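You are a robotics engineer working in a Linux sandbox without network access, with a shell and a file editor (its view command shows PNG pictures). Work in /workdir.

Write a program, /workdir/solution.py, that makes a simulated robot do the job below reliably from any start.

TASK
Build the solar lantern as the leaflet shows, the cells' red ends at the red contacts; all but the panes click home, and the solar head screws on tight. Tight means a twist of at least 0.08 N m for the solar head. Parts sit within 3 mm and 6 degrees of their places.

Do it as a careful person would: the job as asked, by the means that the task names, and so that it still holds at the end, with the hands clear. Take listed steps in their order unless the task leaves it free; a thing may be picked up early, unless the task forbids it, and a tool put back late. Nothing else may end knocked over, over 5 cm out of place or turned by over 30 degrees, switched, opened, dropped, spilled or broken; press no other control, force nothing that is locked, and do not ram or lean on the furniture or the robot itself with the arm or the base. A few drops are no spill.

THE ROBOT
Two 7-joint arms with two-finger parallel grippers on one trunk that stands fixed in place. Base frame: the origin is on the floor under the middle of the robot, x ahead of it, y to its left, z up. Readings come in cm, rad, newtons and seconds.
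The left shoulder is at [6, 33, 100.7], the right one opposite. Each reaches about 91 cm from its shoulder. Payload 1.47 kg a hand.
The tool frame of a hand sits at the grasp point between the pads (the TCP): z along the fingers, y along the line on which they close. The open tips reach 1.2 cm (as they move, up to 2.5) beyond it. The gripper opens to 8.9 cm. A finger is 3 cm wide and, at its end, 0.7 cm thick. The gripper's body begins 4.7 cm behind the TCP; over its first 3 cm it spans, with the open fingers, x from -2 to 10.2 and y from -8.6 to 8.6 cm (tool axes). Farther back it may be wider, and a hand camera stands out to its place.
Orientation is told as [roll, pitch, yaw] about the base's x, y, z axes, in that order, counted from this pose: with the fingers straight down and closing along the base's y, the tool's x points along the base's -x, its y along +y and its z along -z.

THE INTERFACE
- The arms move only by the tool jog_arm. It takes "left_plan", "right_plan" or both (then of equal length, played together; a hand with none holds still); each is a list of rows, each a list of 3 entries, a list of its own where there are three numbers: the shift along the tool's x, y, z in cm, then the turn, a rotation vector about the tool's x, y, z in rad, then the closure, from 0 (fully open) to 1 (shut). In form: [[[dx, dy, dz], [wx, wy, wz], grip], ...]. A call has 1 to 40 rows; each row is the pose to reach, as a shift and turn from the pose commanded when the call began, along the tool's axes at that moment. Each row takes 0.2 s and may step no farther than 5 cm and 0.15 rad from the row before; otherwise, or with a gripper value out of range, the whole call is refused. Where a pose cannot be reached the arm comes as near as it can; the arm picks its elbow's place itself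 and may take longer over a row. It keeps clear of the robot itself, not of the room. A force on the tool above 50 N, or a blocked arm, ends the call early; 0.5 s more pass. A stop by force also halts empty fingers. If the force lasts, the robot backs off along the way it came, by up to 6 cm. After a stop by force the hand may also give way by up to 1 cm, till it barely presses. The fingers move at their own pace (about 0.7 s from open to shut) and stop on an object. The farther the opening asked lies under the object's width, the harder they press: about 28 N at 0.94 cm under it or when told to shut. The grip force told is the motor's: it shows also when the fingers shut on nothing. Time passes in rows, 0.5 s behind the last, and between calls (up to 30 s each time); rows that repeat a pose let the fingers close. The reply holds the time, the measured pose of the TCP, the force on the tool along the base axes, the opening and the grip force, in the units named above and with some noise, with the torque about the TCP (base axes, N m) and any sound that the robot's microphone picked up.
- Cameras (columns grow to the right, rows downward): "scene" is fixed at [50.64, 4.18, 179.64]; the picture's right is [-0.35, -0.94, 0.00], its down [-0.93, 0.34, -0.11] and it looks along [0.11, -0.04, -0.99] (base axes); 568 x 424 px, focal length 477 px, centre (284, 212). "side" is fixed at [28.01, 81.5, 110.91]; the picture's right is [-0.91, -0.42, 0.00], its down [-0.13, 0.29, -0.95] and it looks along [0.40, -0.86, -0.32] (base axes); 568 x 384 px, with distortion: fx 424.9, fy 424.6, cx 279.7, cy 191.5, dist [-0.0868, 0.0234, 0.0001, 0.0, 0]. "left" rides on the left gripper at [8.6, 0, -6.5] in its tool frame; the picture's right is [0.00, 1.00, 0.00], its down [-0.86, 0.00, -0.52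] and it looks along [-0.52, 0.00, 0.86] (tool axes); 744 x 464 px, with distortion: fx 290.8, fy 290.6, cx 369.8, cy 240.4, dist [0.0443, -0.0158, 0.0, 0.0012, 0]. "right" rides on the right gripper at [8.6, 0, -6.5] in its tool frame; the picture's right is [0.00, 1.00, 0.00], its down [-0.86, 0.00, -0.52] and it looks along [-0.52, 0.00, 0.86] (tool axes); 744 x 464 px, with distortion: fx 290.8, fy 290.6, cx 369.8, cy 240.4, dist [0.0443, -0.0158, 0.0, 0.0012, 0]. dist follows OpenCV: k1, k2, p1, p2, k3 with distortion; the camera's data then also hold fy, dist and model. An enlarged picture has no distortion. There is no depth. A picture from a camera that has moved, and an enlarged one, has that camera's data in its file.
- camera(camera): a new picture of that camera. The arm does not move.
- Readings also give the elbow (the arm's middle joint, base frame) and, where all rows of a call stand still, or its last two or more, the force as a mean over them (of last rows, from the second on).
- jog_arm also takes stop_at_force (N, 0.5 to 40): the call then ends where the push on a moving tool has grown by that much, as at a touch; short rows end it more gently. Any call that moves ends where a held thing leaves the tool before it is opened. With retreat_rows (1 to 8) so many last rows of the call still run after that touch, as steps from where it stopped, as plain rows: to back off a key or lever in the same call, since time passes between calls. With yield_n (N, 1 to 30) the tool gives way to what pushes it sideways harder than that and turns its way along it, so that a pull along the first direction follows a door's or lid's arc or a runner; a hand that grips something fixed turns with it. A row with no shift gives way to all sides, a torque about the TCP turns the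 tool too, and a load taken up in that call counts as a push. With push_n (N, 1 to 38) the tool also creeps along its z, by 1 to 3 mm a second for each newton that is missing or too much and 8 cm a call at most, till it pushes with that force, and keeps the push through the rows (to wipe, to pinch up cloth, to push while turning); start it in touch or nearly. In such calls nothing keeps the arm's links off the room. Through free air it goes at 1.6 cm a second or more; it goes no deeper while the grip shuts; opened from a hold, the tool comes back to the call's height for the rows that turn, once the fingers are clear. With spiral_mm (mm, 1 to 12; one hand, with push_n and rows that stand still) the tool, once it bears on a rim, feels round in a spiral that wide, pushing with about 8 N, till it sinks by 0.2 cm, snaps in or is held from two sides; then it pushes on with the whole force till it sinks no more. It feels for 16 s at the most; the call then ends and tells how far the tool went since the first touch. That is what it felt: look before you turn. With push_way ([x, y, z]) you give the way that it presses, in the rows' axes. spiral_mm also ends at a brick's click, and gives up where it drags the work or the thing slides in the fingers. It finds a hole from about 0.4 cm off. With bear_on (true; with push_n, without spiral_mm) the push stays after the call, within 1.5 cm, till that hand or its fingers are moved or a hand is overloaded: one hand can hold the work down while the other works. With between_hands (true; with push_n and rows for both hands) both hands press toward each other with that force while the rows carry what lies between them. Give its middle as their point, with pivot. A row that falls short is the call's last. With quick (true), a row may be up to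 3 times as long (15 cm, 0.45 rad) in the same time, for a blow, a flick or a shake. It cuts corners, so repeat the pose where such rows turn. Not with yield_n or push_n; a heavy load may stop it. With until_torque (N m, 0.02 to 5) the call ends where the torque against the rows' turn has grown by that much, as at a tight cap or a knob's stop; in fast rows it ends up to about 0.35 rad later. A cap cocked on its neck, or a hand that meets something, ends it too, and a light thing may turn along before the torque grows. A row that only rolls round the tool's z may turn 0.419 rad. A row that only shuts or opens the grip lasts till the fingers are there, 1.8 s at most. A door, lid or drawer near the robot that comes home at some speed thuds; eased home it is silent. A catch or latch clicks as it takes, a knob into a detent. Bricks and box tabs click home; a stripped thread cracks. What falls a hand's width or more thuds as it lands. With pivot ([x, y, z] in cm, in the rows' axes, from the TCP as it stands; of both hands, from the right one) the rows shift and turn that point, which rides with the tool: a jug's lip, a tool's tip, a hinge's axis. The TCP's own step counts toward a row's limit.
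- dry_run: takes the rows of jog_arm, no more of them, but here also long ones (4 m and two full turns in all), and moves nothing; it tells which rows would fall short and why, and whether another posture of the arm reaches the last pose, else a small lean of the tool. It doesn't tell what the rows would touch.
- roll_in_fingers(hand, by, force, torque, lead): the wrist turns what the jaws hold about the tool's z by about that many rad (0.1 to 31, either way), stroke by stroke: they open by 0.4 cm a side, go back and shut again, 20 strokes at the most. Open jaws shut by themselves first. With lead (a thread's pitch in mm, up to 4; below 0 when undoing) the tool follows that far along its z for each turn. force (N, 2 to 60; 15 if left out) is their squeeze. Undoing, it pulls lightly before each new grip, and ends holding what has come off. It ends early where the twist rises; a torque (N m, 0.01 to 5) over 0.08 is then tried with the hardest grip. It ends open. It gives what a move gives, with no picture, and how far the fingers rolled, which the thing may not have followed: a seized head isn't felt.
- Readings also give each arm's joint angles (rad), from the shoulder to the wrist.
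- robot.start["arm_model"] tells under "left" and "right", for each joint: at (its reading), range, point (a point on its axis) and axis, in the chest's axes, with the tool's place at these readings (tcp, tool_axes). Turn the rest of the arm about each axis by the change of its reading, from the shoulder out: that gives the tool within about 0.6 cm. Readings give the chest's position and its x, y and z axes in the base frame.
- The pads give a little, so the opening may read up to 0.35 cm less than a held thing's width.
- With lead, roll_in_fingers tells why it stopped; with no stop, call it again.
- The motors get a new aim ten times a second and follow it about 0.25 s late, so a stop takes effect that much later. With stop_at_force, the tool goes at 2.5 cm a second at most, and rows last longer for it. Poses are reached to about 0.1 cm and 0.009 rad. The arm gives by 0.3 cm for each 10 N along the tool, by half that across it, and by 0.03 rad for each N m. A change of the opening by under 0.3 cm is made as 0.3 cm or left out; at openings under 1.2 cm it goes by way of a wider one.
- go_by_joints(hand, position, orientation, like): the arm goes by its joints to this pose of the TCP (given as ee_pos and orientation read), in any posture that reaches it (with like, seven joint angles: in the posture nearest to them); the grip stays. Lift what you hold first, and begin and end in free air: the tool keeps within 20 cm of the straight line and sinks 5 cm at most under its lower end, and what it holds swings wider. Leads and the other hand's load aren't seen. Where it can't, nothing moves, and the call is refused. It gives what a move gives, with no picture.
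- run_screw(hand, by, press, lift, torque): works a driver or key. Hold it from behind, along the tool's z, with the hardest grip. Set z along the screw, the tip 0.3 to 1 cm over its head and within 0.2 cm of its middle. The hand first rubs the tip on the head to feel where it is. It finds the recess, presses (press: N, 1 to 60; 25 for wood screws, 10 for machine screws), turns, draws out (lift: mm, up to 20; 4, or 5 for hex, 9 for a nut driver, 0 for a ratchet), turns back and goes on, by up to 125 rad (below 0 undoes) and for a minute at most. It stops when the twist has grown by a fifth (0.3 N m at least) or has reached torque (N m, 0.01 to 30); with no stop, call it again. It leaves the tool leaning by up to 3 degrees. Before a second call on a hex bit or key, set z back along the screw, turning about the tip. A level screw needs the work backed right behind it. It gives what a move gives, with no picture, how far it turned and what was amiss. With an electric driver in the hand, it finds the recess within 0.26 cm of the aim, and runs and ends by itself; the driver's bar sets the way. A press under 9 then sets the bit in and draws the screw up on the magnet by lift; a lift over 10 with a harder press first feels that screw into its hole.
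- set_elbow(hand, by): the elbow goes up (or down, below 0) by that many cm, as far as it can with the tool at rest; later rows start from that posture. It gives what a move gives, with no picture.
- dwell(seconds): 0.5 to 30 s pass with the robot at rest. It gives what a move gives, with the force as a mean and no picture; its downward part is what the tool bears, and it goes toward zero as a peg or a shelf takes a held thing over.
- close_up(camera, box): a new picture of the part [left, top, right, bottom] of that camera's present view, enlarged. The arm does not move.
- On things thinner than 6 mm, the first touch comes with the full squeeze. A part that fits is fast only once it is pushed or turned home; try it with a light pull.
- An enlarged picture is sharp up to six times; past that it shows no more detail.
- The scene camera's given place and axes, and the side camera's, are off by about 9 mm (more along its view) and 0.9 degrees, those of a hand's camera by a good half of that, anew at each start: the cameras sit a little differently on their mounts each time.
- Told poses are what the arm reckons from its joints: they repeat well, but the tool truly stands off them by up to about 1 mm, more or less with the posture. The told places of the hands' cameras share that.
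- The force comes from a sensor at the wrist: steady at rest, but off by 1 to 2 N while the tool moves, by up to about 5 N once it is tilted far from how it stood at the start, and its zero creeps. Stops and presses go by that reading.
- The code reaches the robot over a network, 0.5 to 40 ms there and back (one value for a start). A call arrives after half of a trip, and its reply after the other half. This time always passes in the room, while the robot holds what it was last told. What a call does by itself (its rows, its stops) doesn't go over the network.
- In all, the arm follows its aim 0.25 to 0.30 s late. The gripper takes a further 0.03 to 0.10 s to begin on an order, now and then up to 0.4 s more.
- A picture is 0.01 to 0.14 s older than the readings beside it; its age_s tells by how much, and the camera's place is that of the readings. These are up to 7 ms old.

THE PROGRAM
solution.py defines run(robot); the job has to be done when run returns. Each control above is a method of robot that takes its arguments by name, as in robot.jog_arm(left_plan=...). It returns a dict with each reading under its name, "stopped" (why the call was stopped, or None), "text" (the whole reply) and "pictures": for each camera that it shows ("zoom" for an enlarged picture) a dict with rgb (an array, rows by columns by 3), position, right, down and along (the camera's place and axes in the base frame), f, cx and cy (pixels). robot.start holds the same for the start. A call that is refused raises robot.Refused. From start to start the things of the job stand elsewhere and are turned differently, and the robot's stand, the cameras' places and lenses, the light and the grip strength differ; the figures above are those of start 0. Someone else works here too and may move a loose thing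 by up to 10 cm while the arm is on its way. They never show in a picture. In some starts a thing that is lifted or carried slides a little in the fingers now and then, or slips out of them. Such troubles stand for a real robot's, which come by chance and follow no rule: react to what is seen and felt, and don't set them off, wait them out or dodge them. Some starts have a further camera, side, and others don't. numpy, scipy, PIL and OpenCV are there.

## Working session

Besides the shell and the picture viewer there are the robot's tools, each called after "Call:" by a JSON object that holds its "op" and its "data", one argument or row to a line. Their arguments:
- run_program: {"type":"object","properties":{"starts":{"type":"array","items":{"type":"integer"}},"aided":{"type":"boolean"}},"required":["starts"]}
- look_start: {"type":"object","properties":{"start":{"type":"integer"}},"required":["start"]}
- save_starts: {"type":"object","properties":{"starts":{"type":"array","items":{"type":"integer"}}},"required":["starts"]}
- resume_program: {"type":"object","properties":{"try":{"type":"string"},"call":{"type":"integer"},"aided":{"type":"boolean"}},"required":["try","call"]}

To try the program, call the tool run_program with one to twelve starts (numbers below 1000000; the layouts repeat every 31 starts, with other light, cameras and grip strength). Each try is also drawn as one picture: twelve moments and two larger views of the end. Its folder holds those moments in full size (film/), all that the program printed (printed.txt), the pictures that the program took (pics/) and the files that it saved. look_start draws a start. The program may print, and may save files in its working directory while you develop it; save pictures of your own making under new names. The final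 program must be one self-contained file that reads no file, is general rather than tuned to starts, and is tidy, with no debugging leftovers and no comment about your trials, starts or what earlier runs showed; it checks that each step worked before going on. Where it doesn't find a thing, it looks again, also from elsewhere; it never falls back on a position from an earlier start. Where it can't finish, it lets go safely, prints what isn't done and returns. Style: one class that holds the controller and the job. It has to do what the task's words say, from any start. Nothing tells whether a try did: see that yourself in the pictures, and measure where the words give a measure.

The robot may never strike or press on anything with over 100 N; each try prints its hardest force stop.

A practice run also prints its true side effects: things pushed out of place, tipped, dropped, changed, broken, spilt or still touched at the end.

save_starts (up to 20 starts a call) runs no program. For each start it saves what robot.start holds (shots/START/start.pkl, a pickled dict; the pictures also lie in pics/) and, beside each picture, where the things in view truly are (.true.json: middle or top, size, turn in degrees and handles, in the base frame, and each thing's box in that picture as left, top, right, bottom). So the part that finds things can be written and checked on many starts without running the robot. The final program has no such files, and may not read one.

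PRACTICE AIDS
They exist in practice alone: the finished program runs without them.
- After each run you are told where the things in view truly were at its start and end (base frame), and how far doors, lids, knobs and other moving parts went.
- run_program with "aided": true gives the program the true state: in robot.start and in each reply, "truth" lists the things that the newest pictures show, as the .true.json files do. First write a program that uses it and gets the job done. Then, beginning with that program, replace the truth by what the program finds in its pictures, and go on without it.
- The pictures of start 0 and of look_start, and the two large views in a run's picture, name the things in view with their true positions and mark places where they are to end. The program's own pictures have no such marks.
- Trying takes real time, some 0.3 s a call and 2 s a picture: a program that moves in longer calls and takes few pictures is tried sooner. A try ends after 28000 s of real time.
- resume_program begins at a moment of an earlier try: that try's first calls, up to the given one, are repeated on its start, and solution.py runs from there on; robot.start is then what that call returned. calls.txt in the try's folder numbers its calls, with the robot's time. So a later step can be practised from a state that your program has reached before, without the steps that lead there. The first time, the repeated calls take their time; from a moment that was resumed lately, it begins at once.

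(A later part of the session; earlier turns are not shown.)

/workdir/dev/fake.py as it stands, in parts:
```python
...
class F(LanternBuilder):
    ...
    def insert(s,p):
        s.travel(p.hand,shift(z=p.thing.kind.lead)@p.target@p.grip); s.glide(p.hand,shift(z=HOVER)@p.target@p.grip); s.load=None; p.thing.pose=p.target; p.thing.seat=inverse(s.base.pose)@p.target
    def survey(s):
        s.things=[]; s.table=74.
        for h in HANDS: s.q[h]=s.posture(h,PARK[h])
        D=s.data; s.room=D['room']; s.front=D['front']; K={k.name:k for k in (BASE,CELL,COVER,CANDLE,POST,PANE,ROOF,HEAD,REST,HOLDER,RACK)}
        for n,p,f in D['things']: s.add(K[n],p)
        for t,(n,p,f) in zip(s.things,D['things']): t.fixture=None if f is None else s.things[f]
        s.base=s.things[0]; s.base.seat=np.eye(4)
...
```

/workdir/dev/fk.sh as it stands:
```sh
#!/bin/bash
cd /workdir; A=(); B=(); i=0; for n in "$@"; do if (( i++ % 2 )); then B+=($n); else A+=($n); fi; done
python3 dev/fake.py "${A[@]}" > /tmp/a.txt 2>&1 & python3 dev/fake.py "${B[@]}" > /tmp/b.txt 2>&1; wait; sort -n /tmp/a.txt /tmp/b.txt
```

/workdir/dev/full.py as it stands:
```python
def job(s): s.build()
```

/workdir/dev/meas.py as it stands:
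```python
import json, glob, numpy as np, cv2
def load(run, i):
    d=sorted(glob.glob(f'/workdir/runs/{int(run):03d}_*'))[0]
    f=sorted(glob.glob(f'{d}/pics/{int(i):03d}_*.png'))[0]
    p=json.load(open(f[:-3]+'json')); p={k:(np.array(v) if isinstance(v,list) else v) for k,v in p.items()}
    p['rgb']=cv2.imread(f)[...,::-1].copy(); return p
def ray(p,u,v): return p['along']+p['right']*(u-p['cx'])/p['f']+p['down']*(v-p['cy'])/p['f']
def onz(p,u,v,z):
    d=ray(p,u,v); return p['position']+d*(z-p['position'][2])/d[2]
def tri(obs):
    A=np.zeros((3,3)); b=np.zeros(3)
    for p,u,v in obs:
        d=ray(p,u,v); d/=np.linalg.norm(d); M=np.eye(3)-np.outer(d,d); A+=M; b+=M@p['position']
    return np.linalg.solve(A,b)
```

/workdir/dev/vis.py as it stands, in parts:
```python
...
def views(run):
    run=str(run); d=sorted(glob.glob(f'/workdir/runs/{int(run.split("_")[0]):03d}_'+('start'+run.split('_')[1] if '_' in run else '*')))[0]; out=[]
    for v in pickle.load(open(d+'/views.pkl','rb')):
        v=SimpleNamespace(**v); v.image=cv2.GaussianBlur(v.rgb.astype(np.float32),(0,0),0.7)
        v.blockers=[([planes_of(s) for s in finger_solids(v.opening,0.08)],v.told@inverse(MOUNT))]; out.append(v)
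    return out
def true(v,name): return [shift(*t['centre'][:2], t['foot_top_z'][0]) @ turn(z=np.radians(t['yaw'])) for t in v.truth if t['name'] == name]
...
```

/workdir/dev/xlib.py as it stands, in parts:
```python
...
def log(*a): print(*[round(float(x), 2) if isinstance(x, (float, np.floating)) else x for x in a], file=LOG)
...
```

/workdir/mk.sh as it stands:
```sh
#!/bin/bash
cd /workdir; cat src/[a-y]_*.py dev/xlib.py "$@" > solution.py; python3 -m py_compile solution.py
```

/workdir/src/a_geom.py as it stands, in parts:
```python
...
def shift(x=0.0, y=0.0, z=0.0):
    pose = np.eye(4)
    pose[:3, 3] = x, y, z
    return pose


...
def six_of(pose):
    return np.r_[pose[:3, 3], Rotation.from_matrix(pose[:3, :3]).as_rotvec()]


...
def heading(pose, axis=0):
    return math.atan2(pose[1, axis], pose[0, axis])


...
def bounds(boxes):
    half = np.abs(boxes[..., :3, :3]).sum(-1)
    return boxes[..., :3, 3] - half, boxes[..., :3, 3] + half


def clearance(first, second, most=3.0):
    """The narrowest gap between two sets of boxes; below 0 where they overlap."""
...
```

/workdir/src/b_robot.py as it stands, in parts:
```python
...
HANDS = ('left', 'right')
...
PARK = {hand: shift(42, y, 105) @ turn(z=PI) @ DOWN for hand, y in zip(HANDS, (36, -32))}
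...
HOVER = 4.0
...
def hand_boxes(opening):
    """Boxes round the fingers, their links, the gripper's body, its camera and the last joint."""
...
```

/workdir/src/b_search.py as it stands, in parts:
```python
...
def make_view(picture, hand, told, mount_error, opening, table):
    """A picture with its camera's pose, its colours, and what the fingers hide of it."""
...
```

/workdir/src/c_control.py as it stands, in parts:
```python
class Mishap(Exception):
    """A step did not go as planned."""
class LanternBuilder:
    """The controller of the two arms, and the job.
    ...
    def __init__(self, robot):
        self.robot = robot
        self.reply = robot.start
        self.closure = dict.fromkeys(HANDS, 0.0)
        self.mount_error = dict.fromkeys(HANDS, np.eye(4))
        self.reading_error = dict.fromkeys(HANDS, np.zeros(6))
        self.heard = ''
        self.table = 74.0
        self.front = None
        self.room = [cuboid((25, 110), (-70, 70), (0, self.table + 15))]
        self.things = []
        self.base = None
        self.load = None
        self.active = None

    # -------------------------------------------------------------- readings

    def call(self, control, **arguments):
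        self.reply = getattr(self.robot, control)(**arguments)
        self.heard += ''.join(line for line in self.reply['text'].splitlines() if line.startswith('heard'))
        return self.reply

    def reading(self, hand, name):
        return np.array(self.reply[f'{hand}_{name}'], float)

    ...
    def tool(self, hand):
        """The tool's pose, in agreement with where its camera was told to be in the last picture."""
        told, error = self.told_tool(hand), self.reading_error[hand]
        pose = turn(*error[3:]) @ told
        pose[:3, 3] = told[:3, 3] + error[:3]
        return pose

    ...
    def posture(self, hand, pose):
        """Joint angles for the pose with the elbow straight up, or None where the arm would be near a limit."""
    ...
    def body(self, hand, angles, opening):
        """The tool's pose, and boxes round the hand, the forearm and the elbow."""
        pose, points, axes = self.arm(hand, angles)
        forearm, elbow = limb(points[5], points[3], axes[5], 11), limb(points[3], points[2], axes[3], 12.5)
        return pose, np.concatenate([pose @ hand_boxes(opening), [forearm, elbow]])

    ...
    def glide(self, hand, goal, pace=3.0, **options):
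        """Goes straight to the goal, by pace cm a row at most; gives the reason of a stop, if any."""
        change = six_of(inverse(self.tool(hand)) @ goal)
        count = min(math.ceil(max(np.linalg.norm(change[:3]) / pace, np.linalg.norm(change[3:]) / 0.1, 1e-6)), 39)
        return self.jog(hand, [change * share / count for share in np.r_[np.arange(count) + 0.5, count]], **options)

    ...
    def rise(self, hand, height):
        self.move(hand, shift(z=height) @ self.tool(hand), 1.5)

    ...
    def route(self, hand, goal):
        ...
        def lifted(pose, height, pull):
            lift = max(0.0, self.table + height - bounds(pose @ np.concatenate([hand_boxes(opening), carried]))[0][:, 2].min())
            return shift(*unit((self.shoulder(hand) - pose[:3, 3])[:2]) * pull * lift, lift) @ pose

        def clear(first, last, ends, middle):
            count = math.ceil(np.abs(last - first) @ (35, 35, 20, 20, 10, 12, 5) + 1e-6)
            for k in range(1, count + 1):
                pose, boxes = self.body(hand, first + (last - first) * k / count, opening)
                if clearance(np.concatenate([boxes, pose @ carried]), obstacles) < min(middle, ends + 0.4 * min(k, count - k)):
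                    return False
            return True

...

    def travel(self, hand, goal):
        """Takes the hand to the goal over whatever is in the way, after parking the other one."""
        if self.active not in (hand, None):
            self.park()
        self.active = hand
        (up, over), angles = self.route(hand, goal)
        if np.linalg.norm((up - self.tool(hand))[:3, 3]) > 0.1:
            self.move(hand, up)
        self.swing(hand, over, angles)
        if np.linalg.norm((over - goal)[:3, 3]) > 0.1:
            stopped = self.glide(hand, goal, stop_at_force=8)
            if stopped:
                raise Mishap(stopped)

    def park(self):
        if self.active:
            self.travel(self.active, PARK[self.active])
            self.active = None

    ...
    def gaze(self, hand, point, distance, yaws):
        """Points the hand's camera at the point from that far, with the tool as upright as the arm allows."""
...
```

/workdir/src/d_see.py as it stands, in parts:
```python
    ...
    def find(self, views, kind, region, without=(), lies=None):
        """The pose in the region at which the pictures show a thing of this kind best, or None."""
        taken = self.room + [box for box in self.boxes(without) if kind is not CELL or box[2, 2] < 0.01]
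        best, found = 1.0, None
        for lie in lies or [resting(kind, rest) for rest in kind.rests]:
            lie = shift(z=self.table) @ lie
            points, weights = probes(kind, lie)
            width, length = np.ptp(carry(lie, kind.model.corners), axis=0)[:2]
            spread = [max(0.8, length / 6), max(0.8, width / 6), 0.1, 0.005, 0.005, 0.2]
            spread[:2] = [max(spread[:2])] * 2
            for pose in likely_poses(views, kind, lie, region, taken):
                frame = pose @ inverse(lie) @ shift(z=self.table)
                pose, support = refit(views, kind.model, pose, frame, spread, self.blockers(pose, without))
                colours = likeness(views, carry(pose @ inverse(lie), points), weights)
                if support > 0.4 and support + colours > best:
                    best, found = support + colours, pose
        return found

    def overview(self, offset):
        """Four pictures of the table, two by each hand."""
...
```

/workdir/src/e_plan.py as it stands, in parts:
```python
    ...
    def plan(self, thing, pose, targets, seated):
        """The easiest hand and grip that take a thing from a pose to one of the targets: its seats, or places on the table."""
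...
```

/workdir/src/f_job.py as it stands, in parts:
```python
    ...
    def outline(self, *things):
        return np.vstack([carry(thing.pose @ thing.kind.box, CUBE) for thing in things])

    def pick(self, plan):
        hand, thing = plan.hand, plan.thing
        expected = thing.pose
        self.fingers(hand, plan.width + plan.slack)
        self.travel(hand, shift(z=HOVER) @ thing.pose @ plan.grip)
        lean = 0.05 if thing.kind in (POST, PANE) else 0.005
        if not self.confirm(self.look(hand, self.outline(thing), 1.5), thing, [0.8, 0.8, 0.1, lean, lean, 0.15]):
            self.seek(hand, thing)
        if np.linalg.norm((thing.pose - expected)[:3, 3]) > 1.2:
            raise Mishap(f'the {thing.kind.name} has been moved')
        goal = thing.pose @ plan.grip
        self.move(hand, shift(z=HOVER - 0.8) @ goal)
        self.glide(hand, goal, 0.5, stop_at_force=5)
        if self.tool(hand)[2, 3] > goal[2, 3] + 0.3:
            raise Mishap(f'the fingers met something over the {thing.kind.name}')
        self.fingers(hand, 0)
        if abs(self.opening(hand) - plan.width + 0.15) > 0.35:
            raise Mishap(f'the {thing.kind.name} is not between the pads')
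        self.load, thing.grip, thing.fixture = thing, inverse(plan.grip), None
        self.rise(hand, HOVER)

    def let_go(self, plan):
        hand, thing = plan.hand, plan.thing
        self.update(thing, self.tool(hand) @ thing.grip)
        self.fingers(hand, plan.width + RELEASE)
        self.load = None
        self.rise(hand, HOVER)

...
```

```bash
cd /workdir && python3 - <<'E'
s=open('/workdir/src/c_control.py').read()
a=s.index("        def clear(first"); b=s.index("    def travel")
s=s[:a]+'''        def gap(angles):
            pose, boxes = self.body(hand, angles, opening)
            return clearance(np.concatenate([boxes, pose @ carried]), obstacles)

        def clear(first, last, margin):
            count = math.ceil(np.abs(last - first) @ (35, 35, 20, 20, 10, 12, 5) + 1e-6)
            ends = gap(first) - 0.25, gap(last) - 0.25
            return all(gap(first + (last - first) * k / count) > min(margin, ends[0] + 0.2 * k, ends[1] + 0.2 * (count - k))
                       for k in range(1, count))

        now, last = self.reading(hand, 'joint angles'), self.posture(hand, goal)
        for margin, height, pull in itertools.product((1.5, 0.5), np.arange(7.5, 36, 2.5), (0, 0.4, 0.8)) if last is not None else ():
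            poses = [lifted(start, height, pull), lifted(goal, height, pull)]
            up, over = now if np.allclose(poses[0], start) else self.posture(hand, poses[0]), self.posture(hand, poses[1])
            if (up is not None and over is not None and gap(over) > margin / 3 and gap(up) > min(margin / 3, gap(now) - 0.01 + (gap(now) < 0))
                    and clear(up, over, margin) and clear(now, up, 0) and clear(over, last, 0)):
                return poses, over
        raise Mishap('there is no clear way for the arm')

'''+s[b:]
open('/workdir/src/c_control.py','w').write(s)
s=open('/workdir/src/f_job.py').read()
s=s.replace("""        self.load = None
        self.rise(hand, HOVER)
""","""        self.load = None
        tips = bounds(self.tool(hand) @ hand_boxes(plan.width))[0][:, 2].min()
        self.rise(hand, max(HOVER, self.outline(thing)[:, 2].max() + 1 - tips))
""")
open('/workdir/src/f_job.py','w').write(s)
s=open('/workdir/dev/fake.py').read()
s=s.replace("s.glide(p.hand,shift(z=HOVER)@p.target@p.grip); s.load=None; p.thing.pose=p.target;","s.glide(p.hand,p.target@p.grip); s.let_go(p); p.thing.pose=p.target;")
s=s.replace("""        s.things=[]; s.table=74.
        for h in HANDS: s.q[h]=s.posture(h,PARK[h])
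        D=s.data;""","""        D=s.data; s.active='right'; s.park(); s.look=lambda *a:None; s.overview(0); s.room=s.room+D['room']
        s.log.append('cal___'+''.join(str(int(s.gaze(h,D['things'][0][1][:3,3]+(0,0,2),38,[y]))) for h in HANDS[::-1] for y in (-0.7,-2.0,2.0,0.7)))
        D=s.data;""")
open('/workdir/dev/fake.py','w').write(s)
E
dev/fk.sh 0 1 2 3 4 5 6 7 8 9 10 11
```

```text
0 (79,-5) cal___11111111 overL>(59,14) baseR0.3/0.3>(58,-1) ndleR0.2/0.2[2.6]>(58,10) ndleL0.8/0.8[9.1]  13s
1 (68,3) cal___11111111 overL>(68,45) baseL>(56,0) ndleR>(65,-17) ndleR0.8/0.8[9.1]  14s
2 (69,-10) cal___11111111 overL>(60,33) baseR>(59,-7) ndleR0.8/0.8[8.8] paneR0.1/0.1 roofL0.1/0.1  10s
3 (72,-3) cal___11111111 ndleL>(59,26) baseR>(56,-8) ndleR0.8/0.8[9.2]  11s
4 (66,5) cal___11111111 overR>(49,-15) baseL>(56,0) ndleL0.8/0.8[9.0] postR0.2/0.2  12s
5 (73,-7) cal___11111111 overL>(60,36) baseR>(59,-4) ndleL0.2/0.2>(61,31) ndleL0.9/0.8[9.3]  14s
6 (65,-8) cal___11111111 baseR>(58,-6) ndleL0.8/0.8[9.0]  11s
7 (68,-7) cal___11111111 overL>(49,31) baseR>(58,-6) ndleL0.8/0.8[9.5]  9s
8 (58,-2) cal___11111111 ndleR0.2/0.2>(57,8) ndleL0.8/0.8[9.2]  13s
9 (68,8) cal___11111111 overL>(54,35) ndleL>(65,26) baseL>(54,0) ndleL0.8/0.8[8.8] postR0.1/0.1  12s
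10 (62,-6) cal___11111111 baseR>(58,-6) ndleL>(44,9) ndleR0.8/0.8[9.2]  14s
11 (55,1) cal___11111111 ndleR0.8/0.8[9.1]  10s
```

```bash
cd /workdir && ./mk.sh dev/full.py
```

```text
(no output)
```

Call:
{"op": "run_program", "data": {
  "starts": [37,34],
  "aided": true
}}

```text
start 37: the program ran to its end; ended at 9 s after 4 calls; force stops 0; side effects: none; picture: runs/013_start37/film.png
truly, at the start (base frame, cm): lantern base middle [65.2, -7.7, 75.8], turned -4.0 degrees; lantern pane middle [66.2, -22.9, 79.6], turned 11.0 degrees; lantern pane middle [67.1, -27.2, 79.6], turned 11.0 degrees; lantern pane middle [67.9, -31.5, 79.6], turned 11.0 degrees; lantern pane middle [68.7, -35.9, 79.6], turned 11.0 degrees; rechargeable cell middle [50.3, 18.8, 75.2], turned -85.0 degrees; rechargeable cell middle [54.5, 19.1, 75.2], turned -85.0 degrees; battery cover middle [47.0, 5.0, 74.9], turned -77.0 degrees; electric candle middle [65.7, 14.2, 75.7], turned -95.0 degrees; corner post middle [46.3, -19.5, 80.6], turned -74.0 degrees; corner post middle [47.6, -24.2, 80.6], turned -74.0 degrees; corner post middle [48.9, -28.8, 80.6], turned -74.0 degrees; corner post middle [50.3, -33.4, 80.6], turned -74.0 degrees; lantern roof middle [68.2, 29.8, 77.0], turned 73.0 degrees; solar head middle [49.2, 31.8, 75.1], turned 111.0 degrees; post holder middle [48.3, -26.5, 75.1], turned -74.0 degrees
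truly, at the end (base frame, cm): lantern base middle [65.2, -7.7, 75.8], turned -4.0 degrees; lantern pane middle [66.2, -22.9, 79.6], turned 11.0 degrees; lantern pane middle [67.1, -27.2, 79.6], turned 11.0 degrees; lantern pane middle [67.9, -31.5, 79.6], turned 11.0 degrees; lantern pane middle [68.7, -35.9, 79.6], turned 11.0 degrees; rechargeable cell middle [50.3, 18.8, 75.2], turned -85.0 degrees; rechargeable cell middle [54.5, 19.1, 75.2], turned -85.0 degrees; battery cover middle [47.0, 5.0, 74.9], turned -77.0 degrees; electric candle middle [65.7, 14.2, 75.7], turned -95.0 degrees; corner post middle [46.3, -19.5, 80.6], turned -74.0 degrees; corner post middle [47.6, -24.2, 80.6], turned -74.0 degrees; corner post middle [48.9, -28.8, 80.6], turned -74.0 degrees; corner post middle [50.3, -33.4, 80.6], turned -74.0 degrees; lantern roof middle [68.2, 29.8, 77.0], turned 73.0 degrees; solar head middle [49.2, 31.8, 75.1], turned 111.0 degrees; post holder middle [48.3, -26.5, 75.1], turned -74.0 degrees
EXC KeyError('left_ee_pos')

start 34: the program ran to its end; ended at 9 s after 4 calls; force stops 0; side effects: none; picture: runs/013_start34/film.png
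truly, at the start (base frame, cm): lantern base middle [71.9, -3.4, 75.8], turned -128.0 degrees; lantern pane middle [72.2, -23.3, 79.6], turned -15.0 degrees; lantern pane middle [71.0, -27.5, 79.6], turned -15.0 degrees; lantern pane middle [69.9, -31.8, 79.6], turned -15.0 degrees; lantern pane middle [68.8, -36.0, 79.6], turned -15.0 degrees; rechargeable cell middle [52.6, 14.5, 75.2], turned -76.0 degrees; rechargeable cell middle [56.7, 15.5, 75.2], turned -76.0 degrees; battery cover middle [54.3, 4.5, 74.9], turned -93.0 degrees; electric candle middle [56.9, -9.1, 75.7], turned -99.0 degrees; corner post middle [51.4, -22.5, 80.6], turned -84.0 degrees; corner post middle [51.9, -27.3, 80.6], turned -84.0 degrees; corner post middle [52.4, -32.1, 80.6], turned -84.0 degrees; corner post middle [52.9, -36.8, 80.6], turned -84.0 degrees; lantern roof middle [71.6, 14.7, 77.0], turned 19.0 degrees; solar head middle [60.5, 35.0, 75.1], turned 47.0 degrees; cell rest middle [54.6, 15.0, 74.4], turned -76.0 degrees
truly, at the end (base frame, cm): lantern base middle [71.9, -3.4, 75.8], turned -128.0 degrees; lantern pane middle [72.2, -23.3, 79.6], turned -15.0 degrees; lantern pane middle [71.0, -27.5, 79.6], turned -15.0 degrees; lantern pane middle [69.9, -31.8, 79.6], turned -15.0 degrees; lantern pane middle [68.8, -36.0, 79.6], turned -15.0 degrees; rechargeable cell middle [52.6, 14.5, 75.2], turned -76.0 degrees; rechargeable cell middle [56.7, 15.5, 75.2], turned -76.0 degrees; battery cover middle [54.3, 4.5, 74.9], turned -93.0 degrees; electric candle middle [56.9, -9.1, 75.7], turned -99.0 degrees; corner post middle [51.4, -22.5, 80.6], turned -84.0 degrees; corner post middle [51.9, -27.3, 80.6], turned -84.0 degrees; corner post middle [52.4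, -32.1, 80.6], turned -84.0 degrees; corner post middle [52.9, -36.8, 80.6], turned -84.0 degrees; lantern roof middle [71.6, 14.7, 77.0], turned 19.0 degrees; solar head middle [60.5, 35.0, 75.1], turned 47.0 degrees; post holder middle [52.1, -29.7, 75.1], turned -84.0 degrees
EXC KeyError('left_ee_pos')
```

```bash
cd /workdir && python3 - <<'E'
s=open('/workdir/src/c_control.py').read()
s=s.replace("self.reply = getattr(self.robot, control)(**arguments)","self.reply = {**self.reply, **getattr(self.robot, control)(**arguments)}")
open('/workdir/src/c_control.py','w').write(s)
s=open('/workdir/dev/vis.py').read()
s=s.replace("v=SimpleNamespace(**v); v.image","v=SimpleNamespace(**v)\n        if hasattr(v,'jpg'): v.rgb=cv2.imdecode(v.jpg,1)\n        v.image")
open('/workdir/dev/vis.py','w').write(s)
E
./mk.sh dev/full.py && cat > /tmp/t.py <<'E'
import sys; sys.path.insert(0,'/workdir/dev')
from fake import *
import vis, f1
V=vis.views('11_37'); st=pickle.load(open('/workdir/shots/6/start.pkl','rb'))
class G(F):
    survey=LanternBuilder.survey
    def look(s,h,p=None,m=1):
        v=(Q[h] if p is None else C[h]).pop(0)
        return make_view(dict(f=v.focal,cx=v.centre[0],cy=v.centre[1],rgb=v.rgb),h,v.told,s.mount_error[h],8.88,s.table)
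Q={'left':[V[0],V[2]],'right':[V[1],V[3]]}; C={'left':V[4:7]+V[4:5],'right':V[7:10]+V[7:8]}
g=G(st); t=time.time(); g.survey(); print(time.time()-t,g.table,[six_of(e) for e in g.mount_error.values()])
for t in g.things: print(t.kind.name,t.pose[:3,3],round(math.degrees(heading(t.pose,2 if abs(t.pose[2,2])<.5 else 0))))
E
python3 /tmp/t.py
```

```text
35.20495676994324 74.00499445809513 [array([-0.021, -0.295,  0.047,  0.002,  0.01 , -0.004]), array([-0.246, -0.519,  0.773, -0.005,  0.005,  0.002])]
base [65.153 -7.775 74.005] -4
roof [68.268 29.751 74.182] 73
pane rack [ 67.247 -29.26   74.003] 11
post holder [ 48.146 -26.402  74.225] 106
post [ 50.151 -33.322  74.762] 106
post [ 48.814 -28.712  74.804] 106
post [ 47.478 -24.102  74.847] 106
post [ 46.142 -19.492  74.889] 106
pane [ 68.477 -35.749  74.436] 11
pane [ 67.658 -31.426  74.481] 11
pane [ 66.839 -27.103  74.525] 11
pane [ 66.019 -22.78   74.57 ] 11
cell [50.41  18.869 75.113] -85
cell [54.609 19.061 75.146] -86
cell rest [52.51  18.965 74.005] -85
battery cover [46.956  4.991 74.161] 13
solar head [49.253 31.878 74.003] -6
candle [66.13  17.586 75.672] -95
```

```bash
cd /workdir && sed -i 's/max(0.8, width \/ 6), 0.1, 0.005, 0.005, 0.2\]/max(0.8, width \/ 6), 0.01, 0.001, 0.001, 0.2]/' src/d_see.py && sed -i 's/\[0.8, 0.8, 0.1, lean, lean, 0.15\]/[0.8, 0.8, 0.04, lean, lean, 0.15]/; s/lean = 0.05 if thing.kind in (POST, PANE) else 0.005/lean = 0.05 if thing.kind in (POST, PANE) else 0.002/' src/f_job.py && ./mk.sh dev/full.py
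```

```text
(no output)
```

Call:
{"op": "run_program", "data": {
  "starts": [37],
  "aided": true
}}

```text
start 37: the program ran to its end; ended at 181 s after 101 calls; force stops 0; side effects: ln cell0 is still touched; picture: runs/014_start37/film.png
truly, at the start (base frame, cm): lantern base middle [65.2, -7.7, 75.8], turned -4.0 degrees; lantern pane middle [66.2, -22.9, 79.6], turned 11.0 degrees; lantern pane middle [67.1, -27.2, 79.6], turned 11.0 degrees; lantern pane middle [67.9, -31.5, 79.6], turned 11.0 degrees; lantern pane middle [68.7, -35.9, 79.6], turned 11.0 degrees; rechargeable cell middle [50.3, 18.8, 75.2], turned -85.0 degrees; rechargeable cell middle [54.5, 19.1, 75.2], turned -85.0 degrees; battery cover middle [47.0, 5.0, 74.9], turned -77.0 degrees; electric candle middle [65.7, 14.2, 75.7], turned -95.0 degrees; corner post middle [46.3, -19.5, 80.6], turned -74.0 degrees; corner post middle [47.6, -24.2, 80.6], turned -74.0 degrees; corner post middle [48.9, -28.8, 80.6], turned -74.0 degrees; corner post middle [50.3, -33.4, 80.6], turned -74.0 degrees; lantern roof middle [68.2, 29.8, 77.0], turned 73.0 degrees; solar head middle [49.2, 31.8, 75.1], turned 111.0 degrees; post holder middle [48.3, -26.5, 75.1], turned -74.0 degrees
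truly, at the end (base frame, cm): lantern base middle [58.1, -6.0, 75.8], turned 0.0 degrees; lantern pane middle [66.2, -22.9, 79.6], turned 11.0 degrees; lantern pane middle [67.1, -27.2, 79.6], turned 11.0 degrees; lantern pane middle [67.9, -31.5, 79.6], turned 11.0 degrees; lantern pane middle [68.7, -35.9, 79.6], turned 11.0 degrees; rechargeable cell middle [58.1, -4.3, 79.2], turned 0.0 degrees; rechargeable cell middle [58.1, -7.6, 76.4], turned -1.0 degrees; battery cover middle [47.0, 5.0, 74.9], turned -77.0 degrees; electric candle middle [65.7, 14.2, 75.7], turned -95.0 degrees; corner post middle [46.3, -19.5, 80.6], turned -74.0 degrees; corner post middle [47.6, -24.2, 80.6], turned -74.0 degrees; corner post middle [48.9, -28.8, 80.6], turned -74.0 degrees; corner post middle [50.3, -33.4, 80.6], turned -74.0 degrees; lantern roof middle [68.2, 29.8, 77.0], turned 73.0 degrees; solar head middle [49.2, 31.8, 75.1], turned 111.0 degrees; cell rest middle [52.4, 18.9, 74.4], turned -86.0 degrees
EXC Mishap('the cell does not go in')
```

```bash
cd /workdir; grep -v '^    [0-9]' runs/014_start37/log.txt | grep -v 'fit [0-9] \|fit 1[01] ' | cut -c1-200 | head -150
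```

```text
SURVEY 74.03 [ 0.16 -0.38  0.02 -0.14  0.34 -0.66] [-0.09 -0.58  0.76 -0.69  0.11 -0.05] [('base', array([65.17, -7.77])), ('roof', array([68.19, 29.91])), ('pane rack', array([ 67.29, -29.16])), ('po
PICK base right call 29 [65.17 -7.77 74.03] -> [58.   -6.   74.03] cost 0.98
      fit 12 [ 0.06 -0.1   0.03 -0.    0.    0.  ] 0.95
      fit 13 [-0.02  0.08  0.05 -0.   -0.    0.  ] 0.9
      fit 14 [ 0.01  0.05  0.03 -0.    0.    0.  ] 0.96
PICK cell left call 47 [54.5  19.28 75.24] -> [58.02 -7.54 76.37] cost 1.48
      fit 15 [ 0.21 -0.03 -0.01 -0.   -0.   -0.  ] 0.85
      fit 16 [-0.06  0.06  0.22 -0.   -0.02 -0.  ] 0.88
      fit 16 [ 0.1   0.05  0.02  0.   -0.   -0.  ] 0.92
  align cell [ 0.25 -0.2  -0.26 -0.01  0.02 -0.01]
      fit 17 [ 0.07  0.02 -0.07 -0.   -0.01 -0.01] 0.88
      fit 17 [-0.01  0.03  0.03  0.   -0.    0.  ] 0.92
  align cell [-0.05 -0.    0.06 -0.01  0.02 -0.  ]
  touch cell 0.94 [ 0.02 -0.03]
      fit 18 [ 0.02  0.   -0.02 -0.   -0.01 -0.  ] 0.87
      fit 18 [ 0.01 -0.01  0.01  0.   -0.    0.  ] 0.93
  align cell [-0.07  0.04  0.11 -0.01  0.02 -0.  ]
      fit 19 [ 0.08  0.   -0.08 -0.   -0.02  0.  ] 0.8
      fit 19 [-0.03 -0.    0.   -0.   -0.    0.  ] 0.92
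  align cell [-0.05 -0.01 -0.01  0.    0.02  0.  ]
  touch cell 0.53 [ 0.01 -0.1 ]
  press cell 12 [ 0.04 -0.09  0.21] heard: snap
      fit 20 [ 0.06 -0.18 -0.05  0.    0.   -0.  ] 0.93
      fit 20 [-0.13 -0.02 -0.06 -0.   -0.02 -0.03] 0.94
  placed cell True [ 0.06 -0.03 -0.13  0.03 -0.02 -0.  ]
PICK cell left call 73 [50.31 18.95 75.24] -> [58.14 -4.46 76.37] cost 1.05
      fit 21 [ 0.25  0.01  0.01 -0.   -0.   -0.  ] 0.87
      fit 22 [-0.11  0.04  0.04 -0.   -0.02  0.  ] 0.91
      fit 22 [ 0.03 -0.03  0.02 -0.    0.    0.  ] 0.88
  align cell [ 0.05  0.07 -0.27  0.    0.02  0.  ]
      fit 23 [ 0.04  0.   -0.05 -0.   -0.   -0.  ] 0.86
      fit 23 [-0.02  0.01 -0.04 -0.   -0.    0.  ] 0.88
  align cell [-0.08 -0.05  0.07 -0.    0.   -0.  ]
      fit 24 [ 0.02 -0.   -0.02 -0.   -0.01  0.  ] 0.87
      fit 24 [-0.01 -0.01  0.02 -0.    0.    0.  ] 0.88
  align cell [ 0.01 -0.   -0.01 -0.    0.01 -0.  ]
  touch cell 0.89 [-0.03  0.  ]
      fit 25 [-0.03  0.    0.02 -0.    0.01 -0.  ] 0.86
      fit 25 [-0.01  0.01  0.   -0.    0.   -0.  ] 0.87
  align cell [-0.05 -0.02 -0.05 -0.   -0.   -0.  ]
  touch cell 0.88 [-0.03 -0.03]
      fit 26 [ 0.02  0.   -0.01 -0.   -0.01 -0.  ] 0.85
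      fit 26 [ 0.01 -0.02  0.01  0.   -0.    0.  ] 0.87
  align cell [-0.02  0.04  0.03 -0.    0.01 -0.  ]
  touch cell 0.85 [-0.04  0.05]
      fit 27 [-0.01 -0.    0.    0.    0.01  0.  ] 0.85
      fit 27 [-0.    0.01 -0.01 -0.   -0.   -0.  ] 0.88
  align cell [-0.04  0.04 -0.02 -0.    0.   -0.  ]
  touch cell 0.84 [-0.03  0.02]
Traceback (most recent call last):
  File "solution.py", line 1259, in run
    try: job(s)
         ~~~^^^
  File "solution.py", line 1262, in job
    def job(s): s.build()
                ~~~~~~~^^
  File "solution.py", line 1213, in build
    self.fit_part(kind, seat)
    ~~~~~~~~~~~~~^^^^^^^^^^^^
  File "solution.py", line 1204, in fit_part
    self.insert(plan)
    ~~~~~~~~~~~^^^^^^
  File "solution.py", line 1162, in insert
    raise Mishap(f'the {kind.name} does not go in')
<run_path>.Mishap: the cell does not go in
```

```bash
cd /workdir && ls && wc -l src/*.py dev/*.py && cat src/f_job.py
```

```text
__pycache__
dev
mk.sh
mont.py
pics
runs
shots
solution.py
src
start0
tab.py
view
   297 src/a_geom.py
    81 src/b_models.py
    67 src/b_robot.py
   145 src/b_search.py
   226 src/c_control.py
   156 src/d_see.py
   101 src/e_plan.py
   141 src/f_job.py
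    36 dev/col.py
     9 dev/e1.py
    21 dev/e2.py
    20 dev/e3.py
    27 dev/e4.py
    48 dev/e5.py
   117 dev/e6.py
    29 dev/e7.py
    12 dev/e8.py
    29 dev/e9.py
    34 dev/f1.py
    23 dev/f2.py
     7 dev/f3.py
    42 dev/fake.py
     1 dev/full.py
    19 dev/kin0.py
    16 dev/layouts.py
    99 dev/lib0.py
    14 dev/m1.py
    35 dev/m2.py
    28 dev/m3.py
    14 dev/m4.py
    24 dev/mbase.py
    14 dev/meas.py
    19 dev/mfing.py
    18 dev/mont.py
    13 dev/mparts.py
     9 dev/show.py
     1 dev/surv.py
    74 dev/vis.py
    47 dev/xlib.py
  2113 total

    # -------------------------------------------------------------- handling

    def outline(self, *things):
        return np.vstack([carry(thing.pose @ thing.kind.box, CUBE) for thing in things])

    def pick(self, plan):
        hand, thing = plan.hand, plan.thing
        expected = thing.pose
        self.fingers(hand, plan.width + plan.slack)
        self.travel(hand, shift(z=HOVER) @ thing.pose @ plan.grip)
        lean = 0.05 if thing.kind in (POST, PANE) else 0.002
        if not self.confirm(self.look(hand, self.outline(thing), 1.5), thing, [0.8, 0.8, 0.04, lean, lean, 0.15]):
            self.seek(hand, thing)
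        if np.linalg.norm((thing.pose - expected)[:3, 3]) > 1.2:
            raise Mishap(f'the {thing.kind.name} has been moved')
        goal = thing.pose @ plan.grip
        self.move(hand, shift(z=HOVER - 0.8) @ goal)
        self.glide(hand, goal, 0.5, stop_at_force=5)
        if self.tool(hand)[2, 3] > goal[2, 3] + 0.3:
            raise Mishap(f'the fingers met something over the {thing.kind.name}')
        self.fingers(hand, 0)
        if abs(self.opening(hand) - plan.width + 0.15) > 0.35:
            raise Mishap(f'the {thing.kind.name} is not between the pads')
        self.load, thing.grip, thing.fixture = thing, inverse(plan.grip), None
        self.rise(hand, HOVER)

    def let_go(self, plan):
        hand, thing = plan.hand, plan.thing
        self.update(thing, self.tool(hand) @ thing.grip)
        self.fingers(hand, plan.width + RELEASE)
        self.load = None
        tips = bounds(self.tool(hand) @ hand_boxes(plan.width))[0][:, 2].min()
        self.rise(hand, max(HOVER, self.outline(thing)[:, 2].max() + 1 - tips))

    def set_down(self, plan):
        hand, thing = plan.hand, plan.thing
        self.travel(hand, shift(z=HOVER) @ plan.target @ inverse(thing.grip))
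        self.update(thing, self.tool(hand) @ thing.grip)
        self.confirm_load(hand, self.look(hand, self.outline(thing), 1.5))
        goal = plan.target @ inverse(thing.grip)
        self.move(hand, shift(z=1.5) @ goal)
        self.glide(hand, shift(z=-0.4) @ goal, 0.2, stop_at_force=3)
        if self.tool(hand)[2, 3] > goal[2, 3] + 0.3:
            raise Mishap(f'something lies under the {thing.kind.name}')
        self.let_go(plan)
        self.update(thing, plan.target)
        if not self.confirm(self.look(hand, self.outline(thing), 1.5), thing, [0.8, 0.8, 0.1, 0.005, 0.005, 0.15]):
            self.seek(hand, thing)

    def align(self, plan, seat):
        """Brings the part right over its seat, by pictures that show both; gives the tool's pose with the part seated."""
        hand, thing = plan.hand, plan.thing
        for _ in range(4):
            thing.pose = self.tool(hand) @ thing.grip
            view = self.look(hand, self.outline(thing, self.base), 0.8)
            self.confirm_load(hand, view)
            if not self.confirm(view, self.base, [0.6, 0.6, 0.08, 0.003, 0.003, 0.06]):
                raise Mishap('the lantern is not where it was')
            target = self.base.pose @ seat
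            if not thing.kind.turns and thing.kind is not CELL:
                target = target @ turn(z=heading(inverse(target) @ thing.pose))
            goal = target @ inverse(thing.grip)
            error = six_of(inverse(shift(z=thing.kind.lead) @ target) @ thing.pose)
            self.note(f'align {thing.kind.name}', error)
            if np.linalg.norm((target - thing.pose)[:2, 3]) < 0.08 and np.linalg.norm(error[3:]) < 0.02:
                break
            self.move(hand, shift(z=thing.kind.lead) @ goal)
        return goal

    def press(self, hand, force):
        down = self.tool(hand)[2, :3] * -1
        return self.jog(hand, [np.zeros(6)] * 6, push_n=force, push_way=down.tolist())

    def insert(self, plan):
        hand, thing, kind = plan.hand, plan.thing, plan.thing.kind
        seat = inverse(self.base.pose) @ plan.target
        self.travel(hand, shift(z=kind.lead) @ plan.target @ inverse(thing.grip))
        for attempt in range(4):
            goal = self.align(plan, seat)
            self.heard = ''
            self.glide(hand, shift(z=goal[2, 3] - 0.2 - self.tool(hand)[2, 3]) @ self.tool(hand), 0.3, stop_at_force=4)
            short = self.tool(hand)[2, 3] - goal[2, 3]
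            self.note(f'touch {kind.name}', short, (self.tool(hand) - goal)[:2, 3])
            if short < kind.snap + 0.25:
                break
            self.rise(hand, kind.lead - short)
        else:
            raise Mishap(f'the {kind.name} does not go in')
        if kind is HEAD:
            self.call('roll_in_fingers', hand=hand, by=20, lead=4, torque=0.15, force=30)
            self.closure[hand] = 1 - self.opening(hand) / WIDEST
        elif kind is not PANE:
            for force in (12, 20, 30):
                if 'snap' in self.heard:
                    break
                self.press(hand, force)
                self.note(f'press {kind.name}', force, (self.tool(hand) - goal)[:3, 3], self.heard)
        self.let_go(plan)
        view = self.look(hand, self.outline(thing, self.base), 0.8)
        self.confirm(view, self.base, [0.6, 0.6, 0.08, 0.003, 0.003, 0.06])
        thing.pose = self.base.pose @ seat
        seen = self.confirm(view, thing, [0.3, 0.3, 0.4, 0.02, 0.02, 0.03])
        self.note(f'placed {kind.name}', seen, six_of(inverse(self.base.pose @ seat) @ thing.pose))
        thing.seat, thing.pose = seat, self.base.pose @ seat

    # -------------------------------------------------------------- the job

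    def carry_out(self, plan):
        self.pick(plan)
        self.set_down(plan)

    def prepare_site(self):
        poses, in_the_way = self.building_site()
        for thing in in_the_way:
            self.carry_out(self.detour(thing, keep_clear=[poses[0] @ BASE.box]))
        if poses:
            plan = self.plan(self.base, self.base.pose, poses, False)
            if plan is None:
                raise Mishap('the base is out of reach')
            self.carry_out(plan)

    def fit_part(self, kind, seat):
        loose = sorted((thing for thing in self.things if thing.kind is kind and thing.seat is None), key=lambda thing: -thing.pose[1, 3])
        seats = self.seats(kind, seat)
        plan = next((plan for thing in loose if (plan := self.plan(thing, thing.pose, seats, True))), None)
        if plan is None:
            self.carry_out(self.detour(loose[0], seats))
            return self.fit_part(kind, seat)
        self.pick(plan)
        self.insert(plan)

    def note(self, *a): pass

    def build(self):
        self.survey()
        self.prepare_site()
        for kind, seats in STEPS:
            for seat in sorted(seats, key=lambda seat: -(self.base.pose @ seat)[0, 3]):
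                self.fit_part(kind, seat)
        self.park()
```

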